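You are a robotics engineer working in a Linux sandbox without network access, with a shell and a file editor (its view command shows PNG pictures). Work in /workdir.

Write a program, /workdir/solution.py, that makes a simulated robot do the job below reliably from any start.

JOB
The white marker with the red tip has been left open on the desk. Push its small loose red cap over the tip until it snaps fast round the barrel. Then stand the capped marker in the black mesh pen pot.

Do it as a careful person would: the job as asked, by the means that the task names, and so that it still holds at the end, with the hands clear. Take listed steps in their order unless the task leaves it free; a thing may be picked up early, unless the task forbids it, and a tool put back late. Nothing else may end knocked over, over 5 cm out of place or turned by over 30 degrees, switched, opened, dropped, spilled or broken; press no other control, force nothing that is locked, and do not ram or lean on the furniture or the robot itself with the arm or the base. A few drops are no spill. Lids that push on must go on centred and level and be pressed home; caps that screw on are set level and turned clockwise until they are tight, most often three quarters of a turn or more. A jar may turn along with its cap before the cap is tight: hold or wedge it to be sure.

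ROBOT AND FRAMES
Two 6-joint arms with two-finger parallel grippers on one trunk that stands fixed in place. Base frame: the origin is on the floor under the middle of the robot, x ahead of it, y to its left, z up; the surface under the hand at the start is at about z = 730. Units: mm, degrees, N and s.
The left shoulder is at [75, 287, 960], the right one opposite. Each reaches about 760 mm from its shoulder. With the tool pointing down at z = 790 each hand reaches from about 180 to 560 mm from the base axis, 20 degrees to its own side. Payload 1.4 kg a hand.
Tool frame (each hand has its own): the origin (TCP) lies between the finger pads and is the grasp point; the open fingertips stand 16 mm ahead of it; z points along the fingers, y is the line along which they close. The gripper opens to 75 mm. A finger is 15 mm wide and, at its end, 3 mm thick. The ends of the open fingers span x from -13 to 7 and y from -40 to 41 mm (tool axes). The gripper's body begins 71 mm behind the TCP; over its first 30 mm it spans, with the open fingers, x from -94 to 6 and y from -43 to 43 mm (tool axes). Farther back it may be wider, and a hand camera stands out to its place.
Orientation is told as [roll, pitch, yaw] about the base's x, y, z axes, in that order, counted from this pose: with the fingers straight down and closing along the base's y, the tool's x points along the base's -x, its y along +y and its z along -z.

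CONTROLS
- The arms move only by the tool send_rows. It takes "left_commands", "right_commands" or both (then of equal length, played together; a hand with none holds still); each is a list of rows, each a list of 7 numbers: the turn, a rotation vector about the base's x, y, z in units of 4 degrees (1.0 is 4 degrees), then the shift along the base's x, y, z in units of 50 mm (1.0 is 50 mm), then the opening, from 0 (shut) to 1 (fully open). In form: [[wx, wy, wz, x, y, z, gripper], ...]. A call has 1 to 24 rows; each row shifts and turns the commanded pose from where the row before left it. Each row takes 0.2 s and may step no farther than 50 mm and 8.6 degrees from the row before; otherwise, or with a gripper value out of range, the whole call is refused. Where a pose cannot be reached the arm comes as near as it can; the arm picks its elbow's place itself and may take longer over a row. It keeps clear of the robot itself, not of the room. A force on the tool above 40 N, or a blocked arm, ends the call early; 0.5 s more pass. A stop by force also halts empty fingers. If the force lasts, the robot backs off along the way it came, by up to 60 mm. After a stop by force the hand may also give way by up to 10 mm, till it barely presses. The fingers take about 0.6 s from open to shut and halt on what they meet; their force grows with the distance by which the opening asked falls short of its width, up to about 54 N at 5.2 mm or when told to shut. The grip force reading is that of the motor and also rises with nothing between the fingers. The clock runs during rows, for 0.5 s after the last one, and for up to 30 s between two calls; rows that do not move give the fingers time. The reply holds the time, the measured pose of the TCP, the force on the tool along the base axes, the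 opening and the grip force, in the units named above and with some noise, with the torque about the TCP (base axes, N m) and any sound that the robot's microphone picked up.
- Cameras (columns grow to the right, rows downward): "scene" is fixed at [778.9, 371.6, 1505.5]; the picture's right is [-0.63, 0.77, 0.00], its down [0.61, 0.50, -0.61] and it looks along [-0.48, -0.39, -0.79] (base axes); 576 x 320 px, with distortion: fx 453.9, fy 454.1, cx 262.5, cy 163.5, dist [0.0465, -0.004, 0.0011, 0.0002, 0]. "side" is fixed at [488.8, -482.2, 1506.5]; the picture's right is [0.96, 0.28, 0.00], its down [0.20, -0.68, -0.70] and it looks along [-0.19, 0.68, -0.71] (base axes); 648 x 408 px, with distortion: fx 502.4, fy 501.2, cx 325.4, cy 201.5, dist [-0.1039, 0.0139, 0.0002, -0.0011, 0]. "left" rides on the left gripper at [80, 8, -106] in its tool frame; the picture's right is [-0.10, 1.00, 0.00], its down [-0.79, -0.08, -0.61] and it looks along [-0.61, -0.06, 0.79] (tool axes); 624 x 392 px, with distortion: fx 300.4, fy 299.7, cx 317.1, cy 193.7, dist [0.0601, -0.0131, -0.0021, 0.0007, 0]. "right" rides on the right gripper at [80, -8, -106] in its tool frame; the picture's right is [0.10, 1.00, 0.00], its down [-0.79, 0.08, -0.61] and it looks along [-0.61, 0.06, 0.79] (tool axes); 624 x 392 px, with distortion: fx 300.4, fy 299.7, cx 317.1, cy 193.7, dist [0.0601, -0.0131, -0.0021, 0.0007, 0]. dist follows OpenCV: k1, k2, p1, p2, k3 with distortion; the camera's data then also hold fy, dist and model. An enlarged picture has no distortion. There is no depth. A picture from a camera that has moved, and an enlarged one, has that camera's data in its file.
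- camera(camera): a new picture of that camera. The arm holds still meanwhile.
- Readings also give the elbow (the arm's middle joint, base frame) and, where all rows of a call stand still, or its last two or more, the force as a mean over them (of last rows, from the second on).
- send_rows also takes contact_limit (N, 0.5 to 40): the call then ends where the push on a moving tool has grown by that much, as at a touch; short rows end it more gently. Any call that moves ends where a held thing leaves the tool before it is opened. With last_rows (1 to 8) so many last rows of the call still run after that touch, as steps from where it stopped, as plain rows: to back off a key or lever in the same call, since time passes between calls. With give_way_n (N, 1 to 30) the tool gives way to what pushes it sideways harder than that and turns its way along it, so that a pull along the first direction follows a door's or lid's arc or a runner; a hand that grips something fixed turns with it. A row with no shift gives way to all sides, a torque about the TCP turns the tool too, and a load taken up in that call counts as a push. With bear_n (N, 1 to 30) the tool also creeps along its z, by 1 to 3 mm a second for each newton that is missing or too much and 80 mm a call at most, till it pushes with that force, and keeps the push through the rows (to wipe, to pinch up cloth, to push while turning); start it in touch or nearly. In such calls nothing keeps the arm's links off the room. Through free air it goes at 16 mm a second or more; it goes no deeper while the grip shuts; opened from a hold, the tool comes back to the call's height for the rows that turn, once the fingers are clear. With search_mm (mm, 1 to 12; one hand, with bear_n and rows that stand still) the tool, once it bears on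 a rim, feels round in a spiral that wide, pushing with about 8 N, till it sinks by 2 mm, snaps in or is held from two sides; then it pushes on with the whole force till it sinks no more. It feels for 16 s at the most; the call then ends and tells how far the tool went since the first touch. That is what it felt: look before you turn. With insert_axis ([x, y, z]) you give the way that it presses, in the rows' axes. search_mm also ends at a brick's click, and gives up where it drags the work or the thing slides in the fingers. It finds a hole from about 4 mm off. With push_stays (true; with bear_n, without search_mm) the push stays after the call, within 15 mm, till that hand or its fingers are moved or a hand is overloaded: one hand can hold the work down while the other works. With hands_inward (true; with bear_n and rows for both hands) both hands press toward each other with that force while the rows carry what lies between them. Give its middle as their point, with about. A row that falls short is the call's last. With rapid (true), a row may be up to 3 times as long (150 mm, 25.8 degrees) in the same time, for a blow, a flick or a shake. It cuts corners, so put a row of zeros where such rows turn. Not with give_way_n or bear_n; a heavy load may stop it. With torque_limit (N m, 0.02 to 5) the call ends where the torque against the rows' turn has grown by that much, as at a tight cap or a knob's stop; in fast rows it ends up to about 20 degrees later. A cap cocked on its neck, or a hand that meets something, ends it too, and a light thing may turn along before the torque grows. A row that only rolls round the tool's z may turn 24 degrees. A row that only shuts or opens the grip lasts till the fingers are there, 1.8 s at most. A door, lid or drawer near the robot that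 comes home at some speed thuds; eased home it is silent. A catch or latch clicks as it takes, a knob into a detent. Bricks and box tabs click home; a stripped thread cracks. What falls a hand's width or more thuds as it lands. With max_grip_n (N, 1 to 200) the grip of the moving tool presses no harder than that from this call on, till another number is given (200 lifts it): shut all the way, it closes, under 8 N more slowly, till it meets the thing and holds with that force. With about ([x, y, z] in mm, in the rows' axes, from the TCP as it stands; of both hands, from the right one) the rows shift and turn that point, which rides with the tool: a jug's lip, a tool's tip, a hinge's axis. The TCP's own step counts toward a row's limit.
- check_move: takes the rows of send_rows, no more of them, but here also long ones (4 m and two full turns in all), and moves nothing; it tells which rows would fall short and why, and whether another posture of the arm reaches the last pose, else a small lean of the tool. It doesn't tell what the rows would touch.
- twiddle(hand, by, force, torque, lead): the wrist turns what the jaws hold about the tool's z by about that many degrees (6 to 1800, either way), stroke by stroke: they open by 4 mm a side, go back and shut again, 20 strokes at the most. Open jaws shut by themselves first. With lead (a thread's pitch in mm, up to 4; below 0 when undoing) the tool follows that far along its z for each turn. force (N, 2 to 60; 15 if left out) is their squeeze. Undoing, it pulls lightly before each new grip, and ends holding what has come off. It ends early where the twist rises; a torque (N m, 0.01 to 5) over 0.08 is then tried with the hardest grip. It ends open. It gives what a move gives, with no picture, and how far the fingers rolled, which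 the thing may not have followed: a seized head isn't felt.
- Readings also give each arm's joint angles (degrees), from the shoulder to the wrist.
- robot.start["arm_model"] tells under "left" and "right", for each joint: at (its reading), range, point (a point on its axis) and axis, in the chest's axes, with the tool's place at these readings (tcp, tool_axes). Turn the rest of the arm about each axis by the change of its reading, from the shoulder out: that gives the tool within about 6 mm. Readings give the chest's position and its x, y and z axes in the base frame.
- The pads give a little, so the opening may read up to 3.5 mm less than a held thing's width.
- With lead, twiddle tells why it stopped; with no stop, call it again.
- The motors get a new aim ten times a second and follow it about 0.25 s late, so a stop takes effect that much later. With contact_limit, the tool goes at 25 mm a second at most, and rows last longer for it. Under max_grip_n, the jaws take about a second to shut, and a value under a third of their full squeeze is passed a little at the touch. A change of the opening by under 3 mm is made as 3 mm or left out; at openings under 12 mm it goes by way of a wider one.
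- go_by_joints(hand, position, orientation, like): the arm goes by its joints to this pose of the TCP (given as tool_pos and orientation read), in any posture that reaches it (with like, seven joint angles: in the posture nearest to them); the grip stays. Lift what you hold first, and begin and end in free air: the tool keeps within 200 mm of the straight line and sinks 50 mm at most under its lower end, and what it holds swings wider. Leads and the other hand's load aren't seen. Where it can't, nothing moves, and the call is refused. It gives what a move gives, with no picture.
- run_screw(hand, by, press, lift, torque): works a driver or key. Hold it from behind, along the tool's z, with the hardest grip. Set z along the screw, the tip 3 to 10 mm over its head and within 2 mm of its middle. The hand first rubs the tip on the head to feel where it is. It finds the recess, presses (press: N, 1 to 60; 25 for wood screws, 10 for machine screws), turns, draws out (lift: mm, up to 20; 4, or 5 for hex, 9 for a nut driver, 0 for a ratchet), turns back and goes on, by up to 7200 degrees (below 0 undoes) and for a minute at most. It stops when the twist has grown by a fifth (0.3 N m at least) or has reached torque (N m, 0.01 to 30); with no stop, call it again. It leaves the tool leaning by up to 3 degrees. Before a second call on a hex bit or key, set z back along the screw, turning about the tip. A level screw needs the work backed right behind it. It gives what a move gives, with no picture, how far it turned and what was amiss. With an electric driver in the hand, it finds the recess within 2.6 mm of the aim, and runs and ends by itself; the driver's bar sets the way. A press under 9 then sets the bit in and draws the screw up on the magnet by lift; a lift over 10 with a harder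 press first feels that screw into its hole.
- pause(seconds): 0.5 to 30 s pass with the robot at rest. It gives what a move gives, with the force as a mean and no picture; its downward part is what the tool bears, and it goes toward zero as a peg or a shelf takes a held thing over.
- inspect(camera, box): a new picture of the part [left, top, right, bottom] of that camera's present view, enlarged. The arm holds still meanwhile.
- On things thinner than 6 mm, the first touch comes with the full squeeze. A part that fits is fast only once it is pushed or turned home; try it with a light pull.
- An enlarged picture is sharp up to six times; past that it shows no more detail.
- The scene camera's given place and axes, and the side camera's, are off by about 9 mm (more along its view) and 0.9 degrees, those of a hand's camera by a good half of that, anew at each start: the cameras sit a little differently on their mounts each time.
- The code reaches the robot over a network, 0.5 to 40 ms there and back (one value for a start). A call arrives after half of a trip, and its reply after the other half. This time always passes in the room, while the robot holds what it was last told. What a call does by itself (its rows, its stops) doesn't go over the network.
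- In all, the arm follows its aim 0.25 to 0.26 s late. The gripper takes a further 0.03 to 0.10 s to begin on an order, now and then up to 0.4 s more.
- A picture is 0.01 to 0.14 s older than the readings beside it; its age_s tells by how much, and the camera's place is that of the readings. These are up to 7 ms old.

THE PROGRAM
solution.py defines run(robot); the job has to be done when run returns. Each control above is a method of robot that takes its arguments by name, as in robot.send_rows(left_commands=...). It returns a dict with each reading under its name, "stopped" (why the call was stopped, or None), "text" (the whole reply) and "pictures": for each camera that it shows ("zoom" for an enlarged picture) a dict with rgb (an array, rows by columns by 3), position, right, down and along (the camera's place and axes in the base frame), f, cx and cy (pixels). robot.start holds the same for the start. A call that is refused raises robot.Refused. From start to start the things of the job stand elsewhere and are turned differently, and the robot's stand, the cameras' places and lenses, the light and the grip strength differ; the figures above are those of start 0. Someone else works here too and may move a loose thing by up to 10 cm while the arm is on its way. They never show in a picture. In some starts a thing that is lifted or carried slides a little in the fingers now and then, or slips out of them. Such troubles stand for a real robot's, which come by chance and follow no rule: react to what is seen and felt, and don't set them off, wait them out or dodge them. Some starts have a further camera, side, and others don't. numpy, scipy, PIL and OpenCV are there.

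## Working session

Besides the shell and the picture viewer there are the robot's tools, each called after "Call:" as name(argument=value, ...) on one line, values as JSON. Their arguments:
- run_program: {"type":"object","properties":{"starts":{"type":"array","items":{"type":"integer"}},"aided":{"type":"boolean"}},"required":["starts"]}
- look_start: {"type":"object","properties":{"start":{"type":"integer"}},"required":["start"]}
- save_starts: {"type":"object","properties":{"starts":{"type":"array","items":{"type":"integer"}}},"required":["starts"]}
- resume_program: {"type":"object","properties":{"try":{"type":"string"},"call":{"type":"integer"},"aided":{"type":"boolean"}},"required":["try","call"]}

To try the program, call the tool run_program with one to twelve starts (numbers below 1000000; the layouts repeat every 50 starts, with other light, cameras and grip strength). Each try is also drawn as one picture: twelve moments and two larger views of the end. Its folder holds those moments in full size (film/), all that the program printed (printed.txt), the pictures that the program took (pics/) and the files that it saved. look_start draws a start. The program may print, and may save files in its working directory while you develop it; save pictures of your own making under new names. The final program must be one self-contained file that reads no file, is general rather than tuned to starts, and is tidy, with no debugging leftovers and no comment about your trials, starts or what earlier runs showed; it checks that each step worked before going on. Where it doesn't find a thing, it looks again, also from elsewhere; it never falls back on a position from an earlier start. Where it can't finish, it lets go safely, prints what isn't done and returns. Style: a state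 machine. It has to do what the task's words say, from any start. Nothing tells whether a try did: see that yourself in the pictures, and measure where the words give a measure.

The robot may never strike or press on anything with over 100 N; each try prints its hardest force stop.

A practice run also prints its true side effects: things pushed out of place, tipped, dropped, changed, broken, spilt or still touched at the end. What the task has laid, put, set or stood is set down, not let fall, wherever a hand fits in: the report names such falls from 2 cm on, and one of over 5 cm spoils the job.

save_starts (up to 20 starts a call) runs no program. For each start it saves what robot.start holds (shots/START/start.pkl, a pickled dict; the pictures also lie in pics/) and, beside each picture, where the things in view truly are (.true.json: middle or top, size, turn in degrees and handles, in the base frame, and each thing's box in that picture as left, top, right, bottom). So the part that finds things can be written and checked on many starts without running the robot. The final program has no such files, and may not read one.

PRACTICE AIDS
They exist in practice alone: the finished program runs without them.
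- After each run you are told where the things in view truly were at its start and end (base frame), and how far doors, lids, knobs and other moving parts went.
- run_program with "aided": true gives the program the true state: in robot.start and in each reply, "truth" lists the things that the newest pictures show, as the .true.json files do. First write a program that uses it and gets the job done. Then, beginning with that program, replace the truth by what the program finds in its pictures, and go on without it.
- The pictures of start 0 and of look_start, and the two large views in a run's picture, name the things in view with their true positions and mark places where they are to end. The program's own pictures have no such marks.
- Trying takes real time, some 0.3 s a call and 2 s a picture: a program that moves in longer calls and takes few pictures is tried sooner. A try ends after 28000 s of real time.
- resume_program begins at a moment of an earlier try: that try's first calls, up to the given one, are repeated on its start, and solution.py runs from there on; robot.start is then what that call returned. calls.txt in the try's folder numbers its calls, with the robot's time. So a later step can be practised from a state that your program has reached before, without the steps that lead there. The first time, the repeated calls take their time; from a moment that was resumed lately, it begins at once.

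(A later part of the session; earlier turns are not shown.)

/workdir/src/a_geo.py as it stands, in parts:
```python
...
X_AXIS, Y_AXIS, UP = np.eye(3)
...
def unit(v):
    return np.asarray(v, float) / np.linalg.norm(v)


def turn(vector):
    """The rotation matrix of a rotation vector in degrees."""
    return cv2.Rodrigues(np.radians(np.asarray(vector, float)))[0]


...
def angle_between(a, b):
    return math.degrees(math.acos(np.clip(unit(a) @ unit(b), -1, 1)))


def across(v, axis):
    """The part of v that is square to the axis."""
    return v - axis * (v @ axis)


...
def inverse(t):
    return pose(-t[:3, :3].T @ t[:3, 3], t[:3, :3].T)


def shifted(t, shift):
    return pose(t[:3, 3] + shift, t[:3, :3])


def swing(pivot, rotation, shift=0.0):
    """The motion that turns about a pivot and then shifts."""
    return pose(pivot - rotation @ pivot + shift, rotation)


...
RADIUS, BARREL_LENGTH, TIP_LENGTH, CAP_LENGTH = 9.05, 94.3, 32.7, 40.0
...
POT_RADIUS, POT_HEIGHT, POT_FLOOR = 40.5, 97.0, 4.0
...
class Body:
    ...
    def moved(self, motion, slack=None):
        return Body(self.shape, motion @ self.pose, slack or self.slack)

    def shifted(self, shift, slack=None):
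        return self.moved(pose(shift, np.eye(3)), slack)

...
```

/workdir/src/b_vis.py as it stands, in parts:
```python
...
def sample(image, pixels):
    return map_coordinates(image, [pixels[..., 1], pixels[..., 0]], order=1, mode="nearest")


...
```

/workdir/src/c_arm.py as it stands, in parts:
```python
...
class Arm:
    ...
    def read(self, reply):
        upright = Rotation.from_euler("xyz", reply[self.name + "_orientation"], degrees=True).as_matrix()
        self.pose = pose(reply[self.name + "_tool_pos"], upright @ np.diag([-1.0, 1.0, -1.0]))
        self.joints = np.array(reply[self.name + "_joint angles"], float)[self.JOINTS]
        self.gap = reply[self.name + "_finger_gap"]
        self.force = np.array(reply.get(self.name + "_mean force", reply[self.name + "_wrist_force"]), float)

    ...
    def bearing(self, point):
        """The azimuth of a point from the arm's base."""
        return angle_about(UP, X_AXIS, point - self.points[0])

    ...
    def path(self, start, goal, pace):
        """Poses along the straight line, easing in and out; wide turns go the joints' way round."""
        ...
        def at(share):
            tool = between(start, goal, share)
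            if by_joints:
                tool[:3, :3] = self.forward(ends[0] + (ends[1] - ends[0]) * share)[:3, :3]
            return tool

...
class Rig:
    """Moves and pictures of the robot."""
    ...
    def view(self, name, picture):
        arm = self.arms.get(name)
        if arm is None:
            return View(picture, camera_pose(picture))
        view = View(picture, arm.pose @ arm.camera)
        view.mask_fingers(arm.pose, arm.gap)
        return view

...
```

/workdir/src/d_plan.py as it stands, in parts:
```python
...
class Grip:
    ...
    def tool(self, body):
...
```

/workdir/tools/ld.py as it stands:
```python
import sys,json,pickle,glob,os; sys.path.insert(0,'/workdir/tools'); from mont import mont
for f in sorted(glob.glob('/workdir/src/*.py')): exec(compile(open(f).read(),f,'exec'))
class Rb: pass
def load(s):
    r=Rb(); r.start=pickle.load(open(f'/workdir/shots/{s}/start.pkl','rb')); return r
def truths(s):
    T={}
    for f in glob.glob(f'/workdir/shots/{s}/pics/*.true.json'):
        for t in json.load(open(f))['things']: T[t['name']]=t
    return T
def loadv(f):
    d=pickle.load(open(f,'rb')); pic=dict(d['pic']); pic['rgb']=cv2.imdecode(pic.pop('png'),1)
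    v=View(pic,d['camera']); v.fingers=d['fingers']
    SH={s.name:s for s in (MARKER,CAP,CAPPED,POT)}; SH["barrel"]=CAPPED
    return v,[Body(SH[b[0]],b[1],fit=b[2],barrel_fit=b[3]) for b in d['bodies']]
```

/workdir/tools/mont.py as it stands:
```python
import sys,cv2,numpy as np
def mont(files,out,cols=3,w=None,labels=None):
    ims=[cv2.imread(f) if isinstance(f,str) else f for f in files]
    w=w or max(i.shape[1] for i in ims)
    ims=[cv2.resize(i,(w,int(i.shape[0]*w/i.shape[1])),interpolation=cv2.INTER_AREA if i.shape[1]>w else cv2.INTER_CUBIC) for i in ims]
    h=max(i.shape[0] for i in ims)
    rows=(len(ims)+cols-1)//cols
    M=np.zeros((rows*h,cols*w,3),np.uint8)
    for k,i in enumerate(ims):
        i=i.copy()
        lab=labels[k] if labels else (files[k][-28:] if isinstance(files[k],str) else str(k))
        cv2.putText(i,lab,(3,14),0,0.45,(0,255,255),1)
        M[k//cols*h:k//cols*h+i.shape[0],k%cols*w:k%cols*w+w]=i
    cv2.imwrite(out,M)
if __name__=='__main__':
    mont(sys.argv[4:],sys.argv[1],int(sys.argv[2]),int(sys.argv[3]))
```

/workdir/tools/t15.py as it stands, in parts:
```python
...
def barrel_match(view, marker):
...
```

View /workdir/viz/m.png

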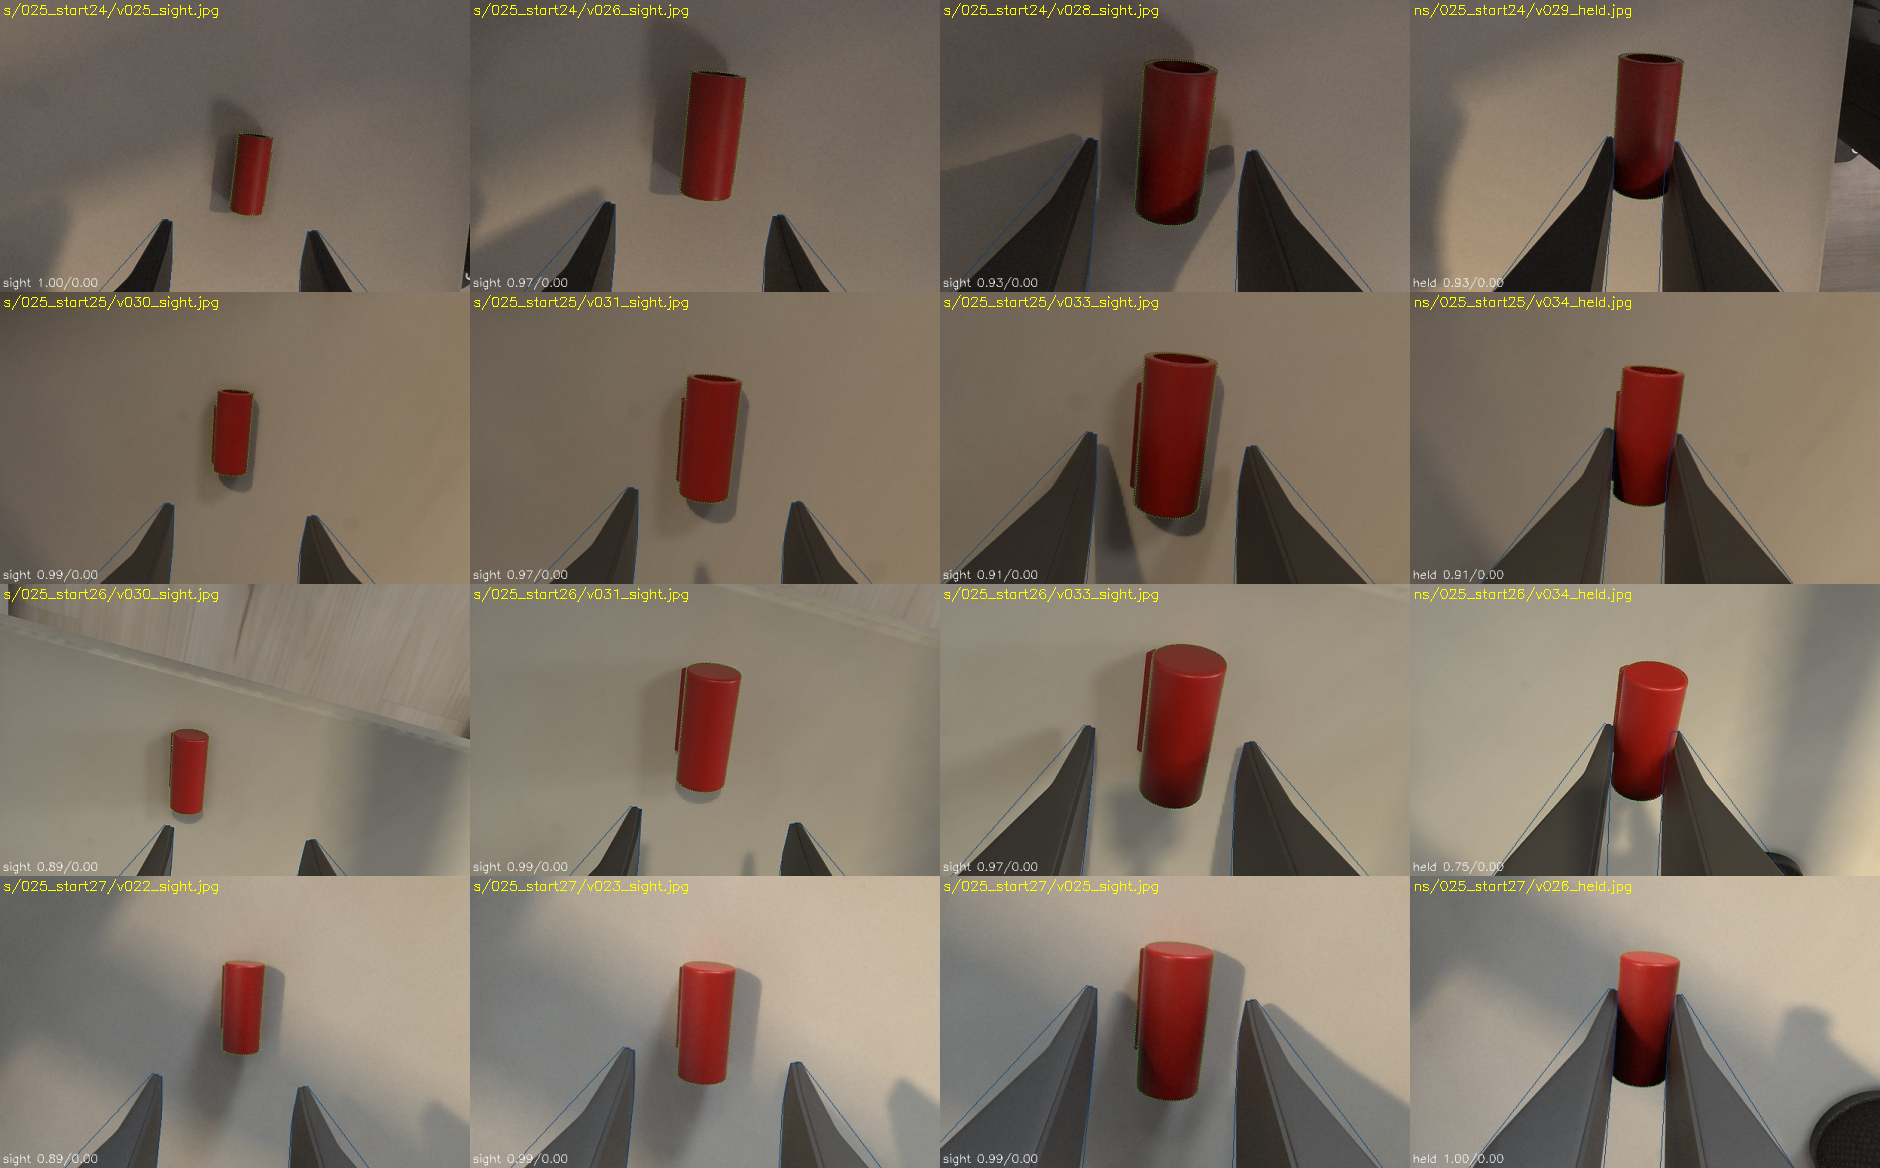

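```bash
cd /workdir && cat > tools/t17.py <<'EOF'
exec(open('/workdir/tools/ld.py').read())
def hollow(view, cap):
    ray = unit(view.eye - cap.middle)
    end = cap.at(CAP_LENGTH * (ray @ cap.axis > 0))
    wide = unit(np.cross(ray, cap.axis))
    spokes = np.array([turn(cap.axis * a) @ wide for a in (-30, -15, 0, 15, 30, 150, 165, 180, 195, 210)])
    red = np.log(view.rgb[..., 0] + 10)
    ring, inside = (sample(red, view.pixels(end + spokes * r)) for r in (8.0, 5.0))
    return abs(ray @ cap.axis), np.median(ring - inside)
st=[]
for f in sorted(glob.glob('/workdir/runs/0[12]*/v*_s[ei]*.pkl')):
    if f.split('/')[-2][:3]<'017': continue
    d=pickle.load(open(f,'rb'))
    if not d['bodies'] or d['bodies'][0][0]!='cap' or d['bodies'][0][2]<0.8: continue
    stand=abs(d['bodies'][0][1][2,2])>0.7
    if 'sight' in f and (stand or len(st)<0): continue
    v,bs=loadv(f); c,h=hollow(v,bs[0])
    if stand: st.append(round(h,2))
    elif 'search' in f or c>0.3: print(f[14:],round(c,2),round(h,2),end=' | ')
print(); print(sorted(st))
EOF
python3 tools/t17.py | sed 's/025_start//g; s/.pkl//g' | cut -c1-2500
cat > tools/t18.py <<'EOF'
exec(open('/workdir/tools/ld.py').read())
def end_match(view, marker):
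    front = unit(across(view.eye - marker.centre, marker.axis))
    lanes = np.array([turn(marker.axis * a) @ front for a in (-35, 0, 35)]) * RADIUS
    spine = np.array([marker.at(z - BARREL_LENGTH) for z in (-2, 2, 5, 8, 11, 14)])
    pixels = view.pixels(spine[:, None] + lanes)
    colour = np.log(np.stack([sample(view.rgb[..., c], pixels) for c in range(3)], -1) + 20)
    change = np.linalg.norm(colour - colour[3], axis=2)
    red = sample(view.redness, pixels[1:]).max() > 0.25
    return (np.clip(change[0] / 0.3, 0, 1).mean() - np.clip(change[1:].max(0) / 0.3, 0, 1).mean()) * (not red)
exec(open('/workdir/tools/t15.py').read().split('ims=[]')[0].split('\n',1)[1])
ims=[]
for d in sorted(glob.glob('/workdir/runs/02[1-9]*')):
    if not os.path.exists(d+'/log.txt'): continue
    L=open(d+'/log.txt').read().splitlines()
    T=[{n:np.array(c) for n,c,_ in eval(L[i+1][5:])} for i,l in enumerate(L) if l.startswith('over')]
    for f,t in zip(sorted(glob.glob(d+'/v*_over.pkl')),T):
        v,(pot,m)=loadv(f)
        m=m.shifted(UP*(pot.at(POT_HEIGHT)[2]+22-m.at(-BARREL_LENGTH)[2]))
        ray,end=unit(m.centre-v.eye),m.at(-BARREL_LENGTH); side=unit(np.cross(UP,ray)); away=np.cross(side,UP)
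        m=m.shifted(away*((pot.at(POT_HEIGHT)-end)@away)); end=m.at(-BARREL_LENGTH)
        m=max((m.moved(swing(end,turn(ray*tl),side*s)) for s in np.arange(-30,31,1.0) for tl in np.arange(-9,10,1.5)),key=lambda b:barrel_match(v,b))
        R={s:end_match(v,m.shifted(away*s)) for s in range(-34,35)}
        b=max(R,key=R.get); rv=max((k for k in R if abs(k-b)>5),key=R.get)
        te=t['marker']+unit(t['marker']-t['marker cap'])*63.5; e=te-t['pen pot']
        print(f[14:],'est',b,round(R[b],2),'rival',rv,round(R[rv],2),'true depth',round(e@away),'height',round(te[2]-827),'side',round(e@side),round((m.at(-BARREL_LENGTH)-pot.at(POT_HEIGHT))@side),'elev',round(90-angle_between(v.eye-end,UP)))
EOF
python3 tools/t18.py
```

```text
24/v024_search 0.53 0.01 | 24/v028_sight 0.37 0.42 | 25/v029_search 0.25 0.01 | 25/v032_sight 0.33 0.15 | 25/v033_sight 0.34 0.06 | 25/v042_sight 0.33 0.38 | 25/v043_sight 0.43 0.43 | 25/v044_sight 0.47 0.43 | 25/v062_sight 0.31 0.2 | 25/v063_sight 0.34 0.12 | 25/v081_sight 0.33 0.02 | 25/v082_sight 0.32 0.07 | 26/v029_search 0.7 0.88 | 26/v030_sight 0.36 -0.01 | 26/v031_sight 0.36 0.0 | 26/v032_sight 0.46 -0.01 | 26/v033_sight 0.5 0.0 | 26/v038_sight 0.3 -0.02 | 26/v039_sight 0.35 -0.01 | 26/v040_sight 0.43 0.02 | 26/v041_sight 0.5 -0.01 | 26/v062_sight 0.36 0.01 | 26/v063_sight 0.44 0.0 | 26/v064_sight 0.51 -0.0 | 26/v066_sight 0.31 -0.0 | 26/v067_sight 0.36 -0.0 | 26/v068_sight 0.45 -0.0 | 26/v069_sight 0.51 0.0 | 26/v086_sight 0.36 -0.01 | 26/v087_sight 0.44 0.01 | 26/v088_sight 0.49 -0.0 | 27/v021_search 0.64 0.73 | 27/v024_sight 0.34 -0.02 | 27/v025_sight 0.34 -0.02 | 27/v028_sight 0.35 0.63 | 27/v029_sight 0.5 0.59 | 27/v030_sight 0.53 0.61 | 27/v039_sight 0.36 0.64 | 27/v040_sight 0.49 0.57 | 27/v041_sight 0.53 0.6 | 27/v063_sight 0.34 0.6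 | 27/v064_sight 0.49 0.56 | 27/v065_sight 0.54 0.59 | 27/v066_sight 0.53 0.62 | 27/v083_sight 0.35 0.64 | 27/v084_sight 0.5 0.6 | 27/v085_sight 0.54 0.6 | 
[-0.28, -0.28, -0.02, -0.01, -0.01, -0.01, -0.01, -0.01, -0.01, -0.01, -0.01, 0.0, -0.0, 0.0, -0.0, 0.0, 0.0, 0.0, 0.0, -0.0, 0.0, 0.0, 0.0, -0.0, -0.0, 0.0, -0.0, 0.0, 0.01, 0.01, 0.01, 0.01, 0.02]
021_start13/v029_over.pkl est -5 0.84 rival -19 0.17 true depth -4 height 21 side 13 12 elev 28
021_start13/v030_over.pkl est -10 0.79 rival -16 0.16 true depth -5 height 18 side 5 3 elev 29
021_start14/v052_over.pkl est -7 0.85 rival 29 0.07 true depth -6 height 21 side 7 5 elev 28
021_start15/v030_over.pkl est -11 0.77 rival -17 0.56 true depth -7 height 20 side -7 -11 elev 26
021_start16/v035_over.pkl est 14 0.82 rival 8 0.53 true depth 1 height 25 side 4 3 elev 25
021_start17/v028_over.pkl est -9 0.86 rival -19 0.15 true depth -1 height 17 side 4 4 elev 28
021_start18/v035_over.pkl est -1 0.8 rival 13 0.12 true depth -6 height 22 side 2 -2 elev 29
021_start19/v036_over.pkl est 19 0.75 rival 26 0.17 true depth 5 height 27 side 18 16 elev 30
021_start19/v037_over.pkl est 16 0.87 rival 10 0.25 true depth 5 height 26 side 2 0 elev 30
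023_start20/v039_over.pkl est -4 0.84 rival -15 0.19 true depth -1 height 20 side 9 7 elev 29
023_start21/v051_over.pkl est 3 0.9 rival -3 0.67 true depth -7 height 23 side 0 -2 elev 21
023_start22/v042_over.pkl est 15 0.79 rival 9 0.45 true depth -1 height 29 side -2 -4 elev 29
023_start23/v075_over.pkl est -21 0.72 rival 17 0.09 true depth -5 height 14 side 6 2 elev 25
025_start24/v053_over.pkl est 33 0.91 rival -27 0.0 true depth 17 height 27 side -18 -22 elev 20
025_start24/v055_over.pkl est -34 -0.0 rival -28 0.0 true depth 17 height 28 side 2 -1 elev 20
```

```bash
cd /workdir && cat > tools/t19.py <<'EOF'
exec(open('/workdir/tools/ld.py').read())
rig=Rig(load(0)); L_=rig.left
for d in sorted(glob.glob('/workdir/runs/02[1-9]*')):
    if not os.path.exists(d+'/log.txt'): continue
    L=open(d+'/log.txt').read().splitlines()
    i=[i for i,l in enumerate(L) if l.startswith('over')]
    if not i: continue
    t={n:np.array(c) for n,c,_ in eval(L[i[0]+1][5:])}
    ov=sorted(glob.glob(d+'/v*_over.pkl'))[0]
    pf=[f for f in sorted(glob.glob(d+'/v*_pot.pkl')) if f<ov][-1]
    v,(pot,)=loadv(pf); tool=v.camera@inverse(L_.nominal_camera)
    B=turn(UP*L_.bearing(pot.at(0)))
    true=t['pen pot']+UP*48
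    te=t['marker']+unit(t['marker']-t['marker cap'])*63.5
    tilt=np.degrees(np.cross(pot.axis,UP))
    fixed=pot.moved(swing(tool[:3,3],turn(tilt)))
    print(d[14:],'lever',((pot.at(97)-tool[:3,3])@B).round(),'tilt',(tilt@B).round(1)[:2],'raw',((pot.at(97)-true)@B).round(),'levelled',((fixed.at(97)-true)@B).round(),'| end',((te-true-UP*22)@B).round())
EOF
python3 tools/t19.py
```

```text
021_start13 lever [ 161.  109. -129.] tilt [ 2.  -1.7] raw [-10.   4. -15.] levelled [-6.  8. -6.] | end [-13.   4.  -1.]
021_start14 lever [  77.   75. -101.] tilt [ 4.2 -2.1] raw [ 3. -5. -2.] levelled [6. 2. 7.] | end [-9. -3. -1.]
021_start15 lever [ 165.  113. -103.] tilt [2.2 4.6] raw [  6. -14.  14.] levelled [ -2. -10.   6.] | end [  1. -10.  -2.]
021_start16 lever [ 152.  108. -134.] tilt [-1.4  0.8] raw [-1.  1.  2.] levelled [-3. -2. -3.] | end [-4.  2.  3.]
021_start17 lever [ 145.  105. -140.] tilt [2.1 1.6] raw [-1. -8.  1.] levelled [-5. -3.  1.] | end [-3. -2. -5.]
021_start18 lever [ 152.   95. -105.] tilt [1.  2.9] raw [  2. -10.   9.] levelled [-3. -8.  3.] | end [-2. -5.  0.]
021_start19 lever [ 111.  104. -121.] tilt [-4.5 -3.2] raw [-11.  20. -11.] levelled [ -4.  11. -13.] | end [-11.  15.   5.]
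023_start20 lever [  94.   81. -115.] tilt [2.2 1.2] raw [-5. -4.  1.] levelled [-7.  0.  2.] | end [-9.  2. -2.]
023_start21 lever [ 147.  111. -135.] tilt [0.1 1.8] raw [ 1. -4.  4.] levelled [-3. -4.  0.] | end [ 0. -7.  1.]
023_start22 lever [ 104.  102. -106.] tilt [-2.9  0.5] raw [3. 3. 4.] levelled [ 2. -2. -2.] | end [ 2. -2.  7.]
023_start23 lever [ 142.  101. -107.] tilt [2.8 3.6] raw [-1. -9.  7.] levelled [-8. -3.  4.] | end [-8. -1. -8.]
025_start24 lever [ 167.  112. -133.] tilt [ 0.4 -5.5] raw [28. 12. -4.] levelled [40. 13. 13.] | end [24.  6.  5.]
```

```bash
cd /workdir && grep '^pot' runs/025_start24/log.txt; ls runs/025_start24/*_pot.jpg; python3 tools/mont.py viz/m.png 3 624 $(ls runs/025_start24/*_pot.jpg | sed -n '2,3p') runs/025_start24/v053_over.jpg
```

```text
pot scene 0.75 [730.  88. 730.] 0.8 [726.  97. 736.] [ 0.01 -0.03  1.  ]
pot right 0.54 [745. 125. 766.] 0.81 [734. 116. 774.] [-0.06 -0.1   0.99]
pot left 0.83 [755.  85. 748.] 0.65 [743.  96. 726.] [ 0.09 -0.02  1.  ]
pot left 0.83 [718. 102. 712.] 0.82 [720. 100. 727.] [ 0.01 -0.04  1.  ]
runs/025_start24/v003_pot.jpg
runs/025_start24/v050_pot.jpg
runs/025_start24/v051_pot.jpg
runs/025_start24/v056_pot.jpg
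```

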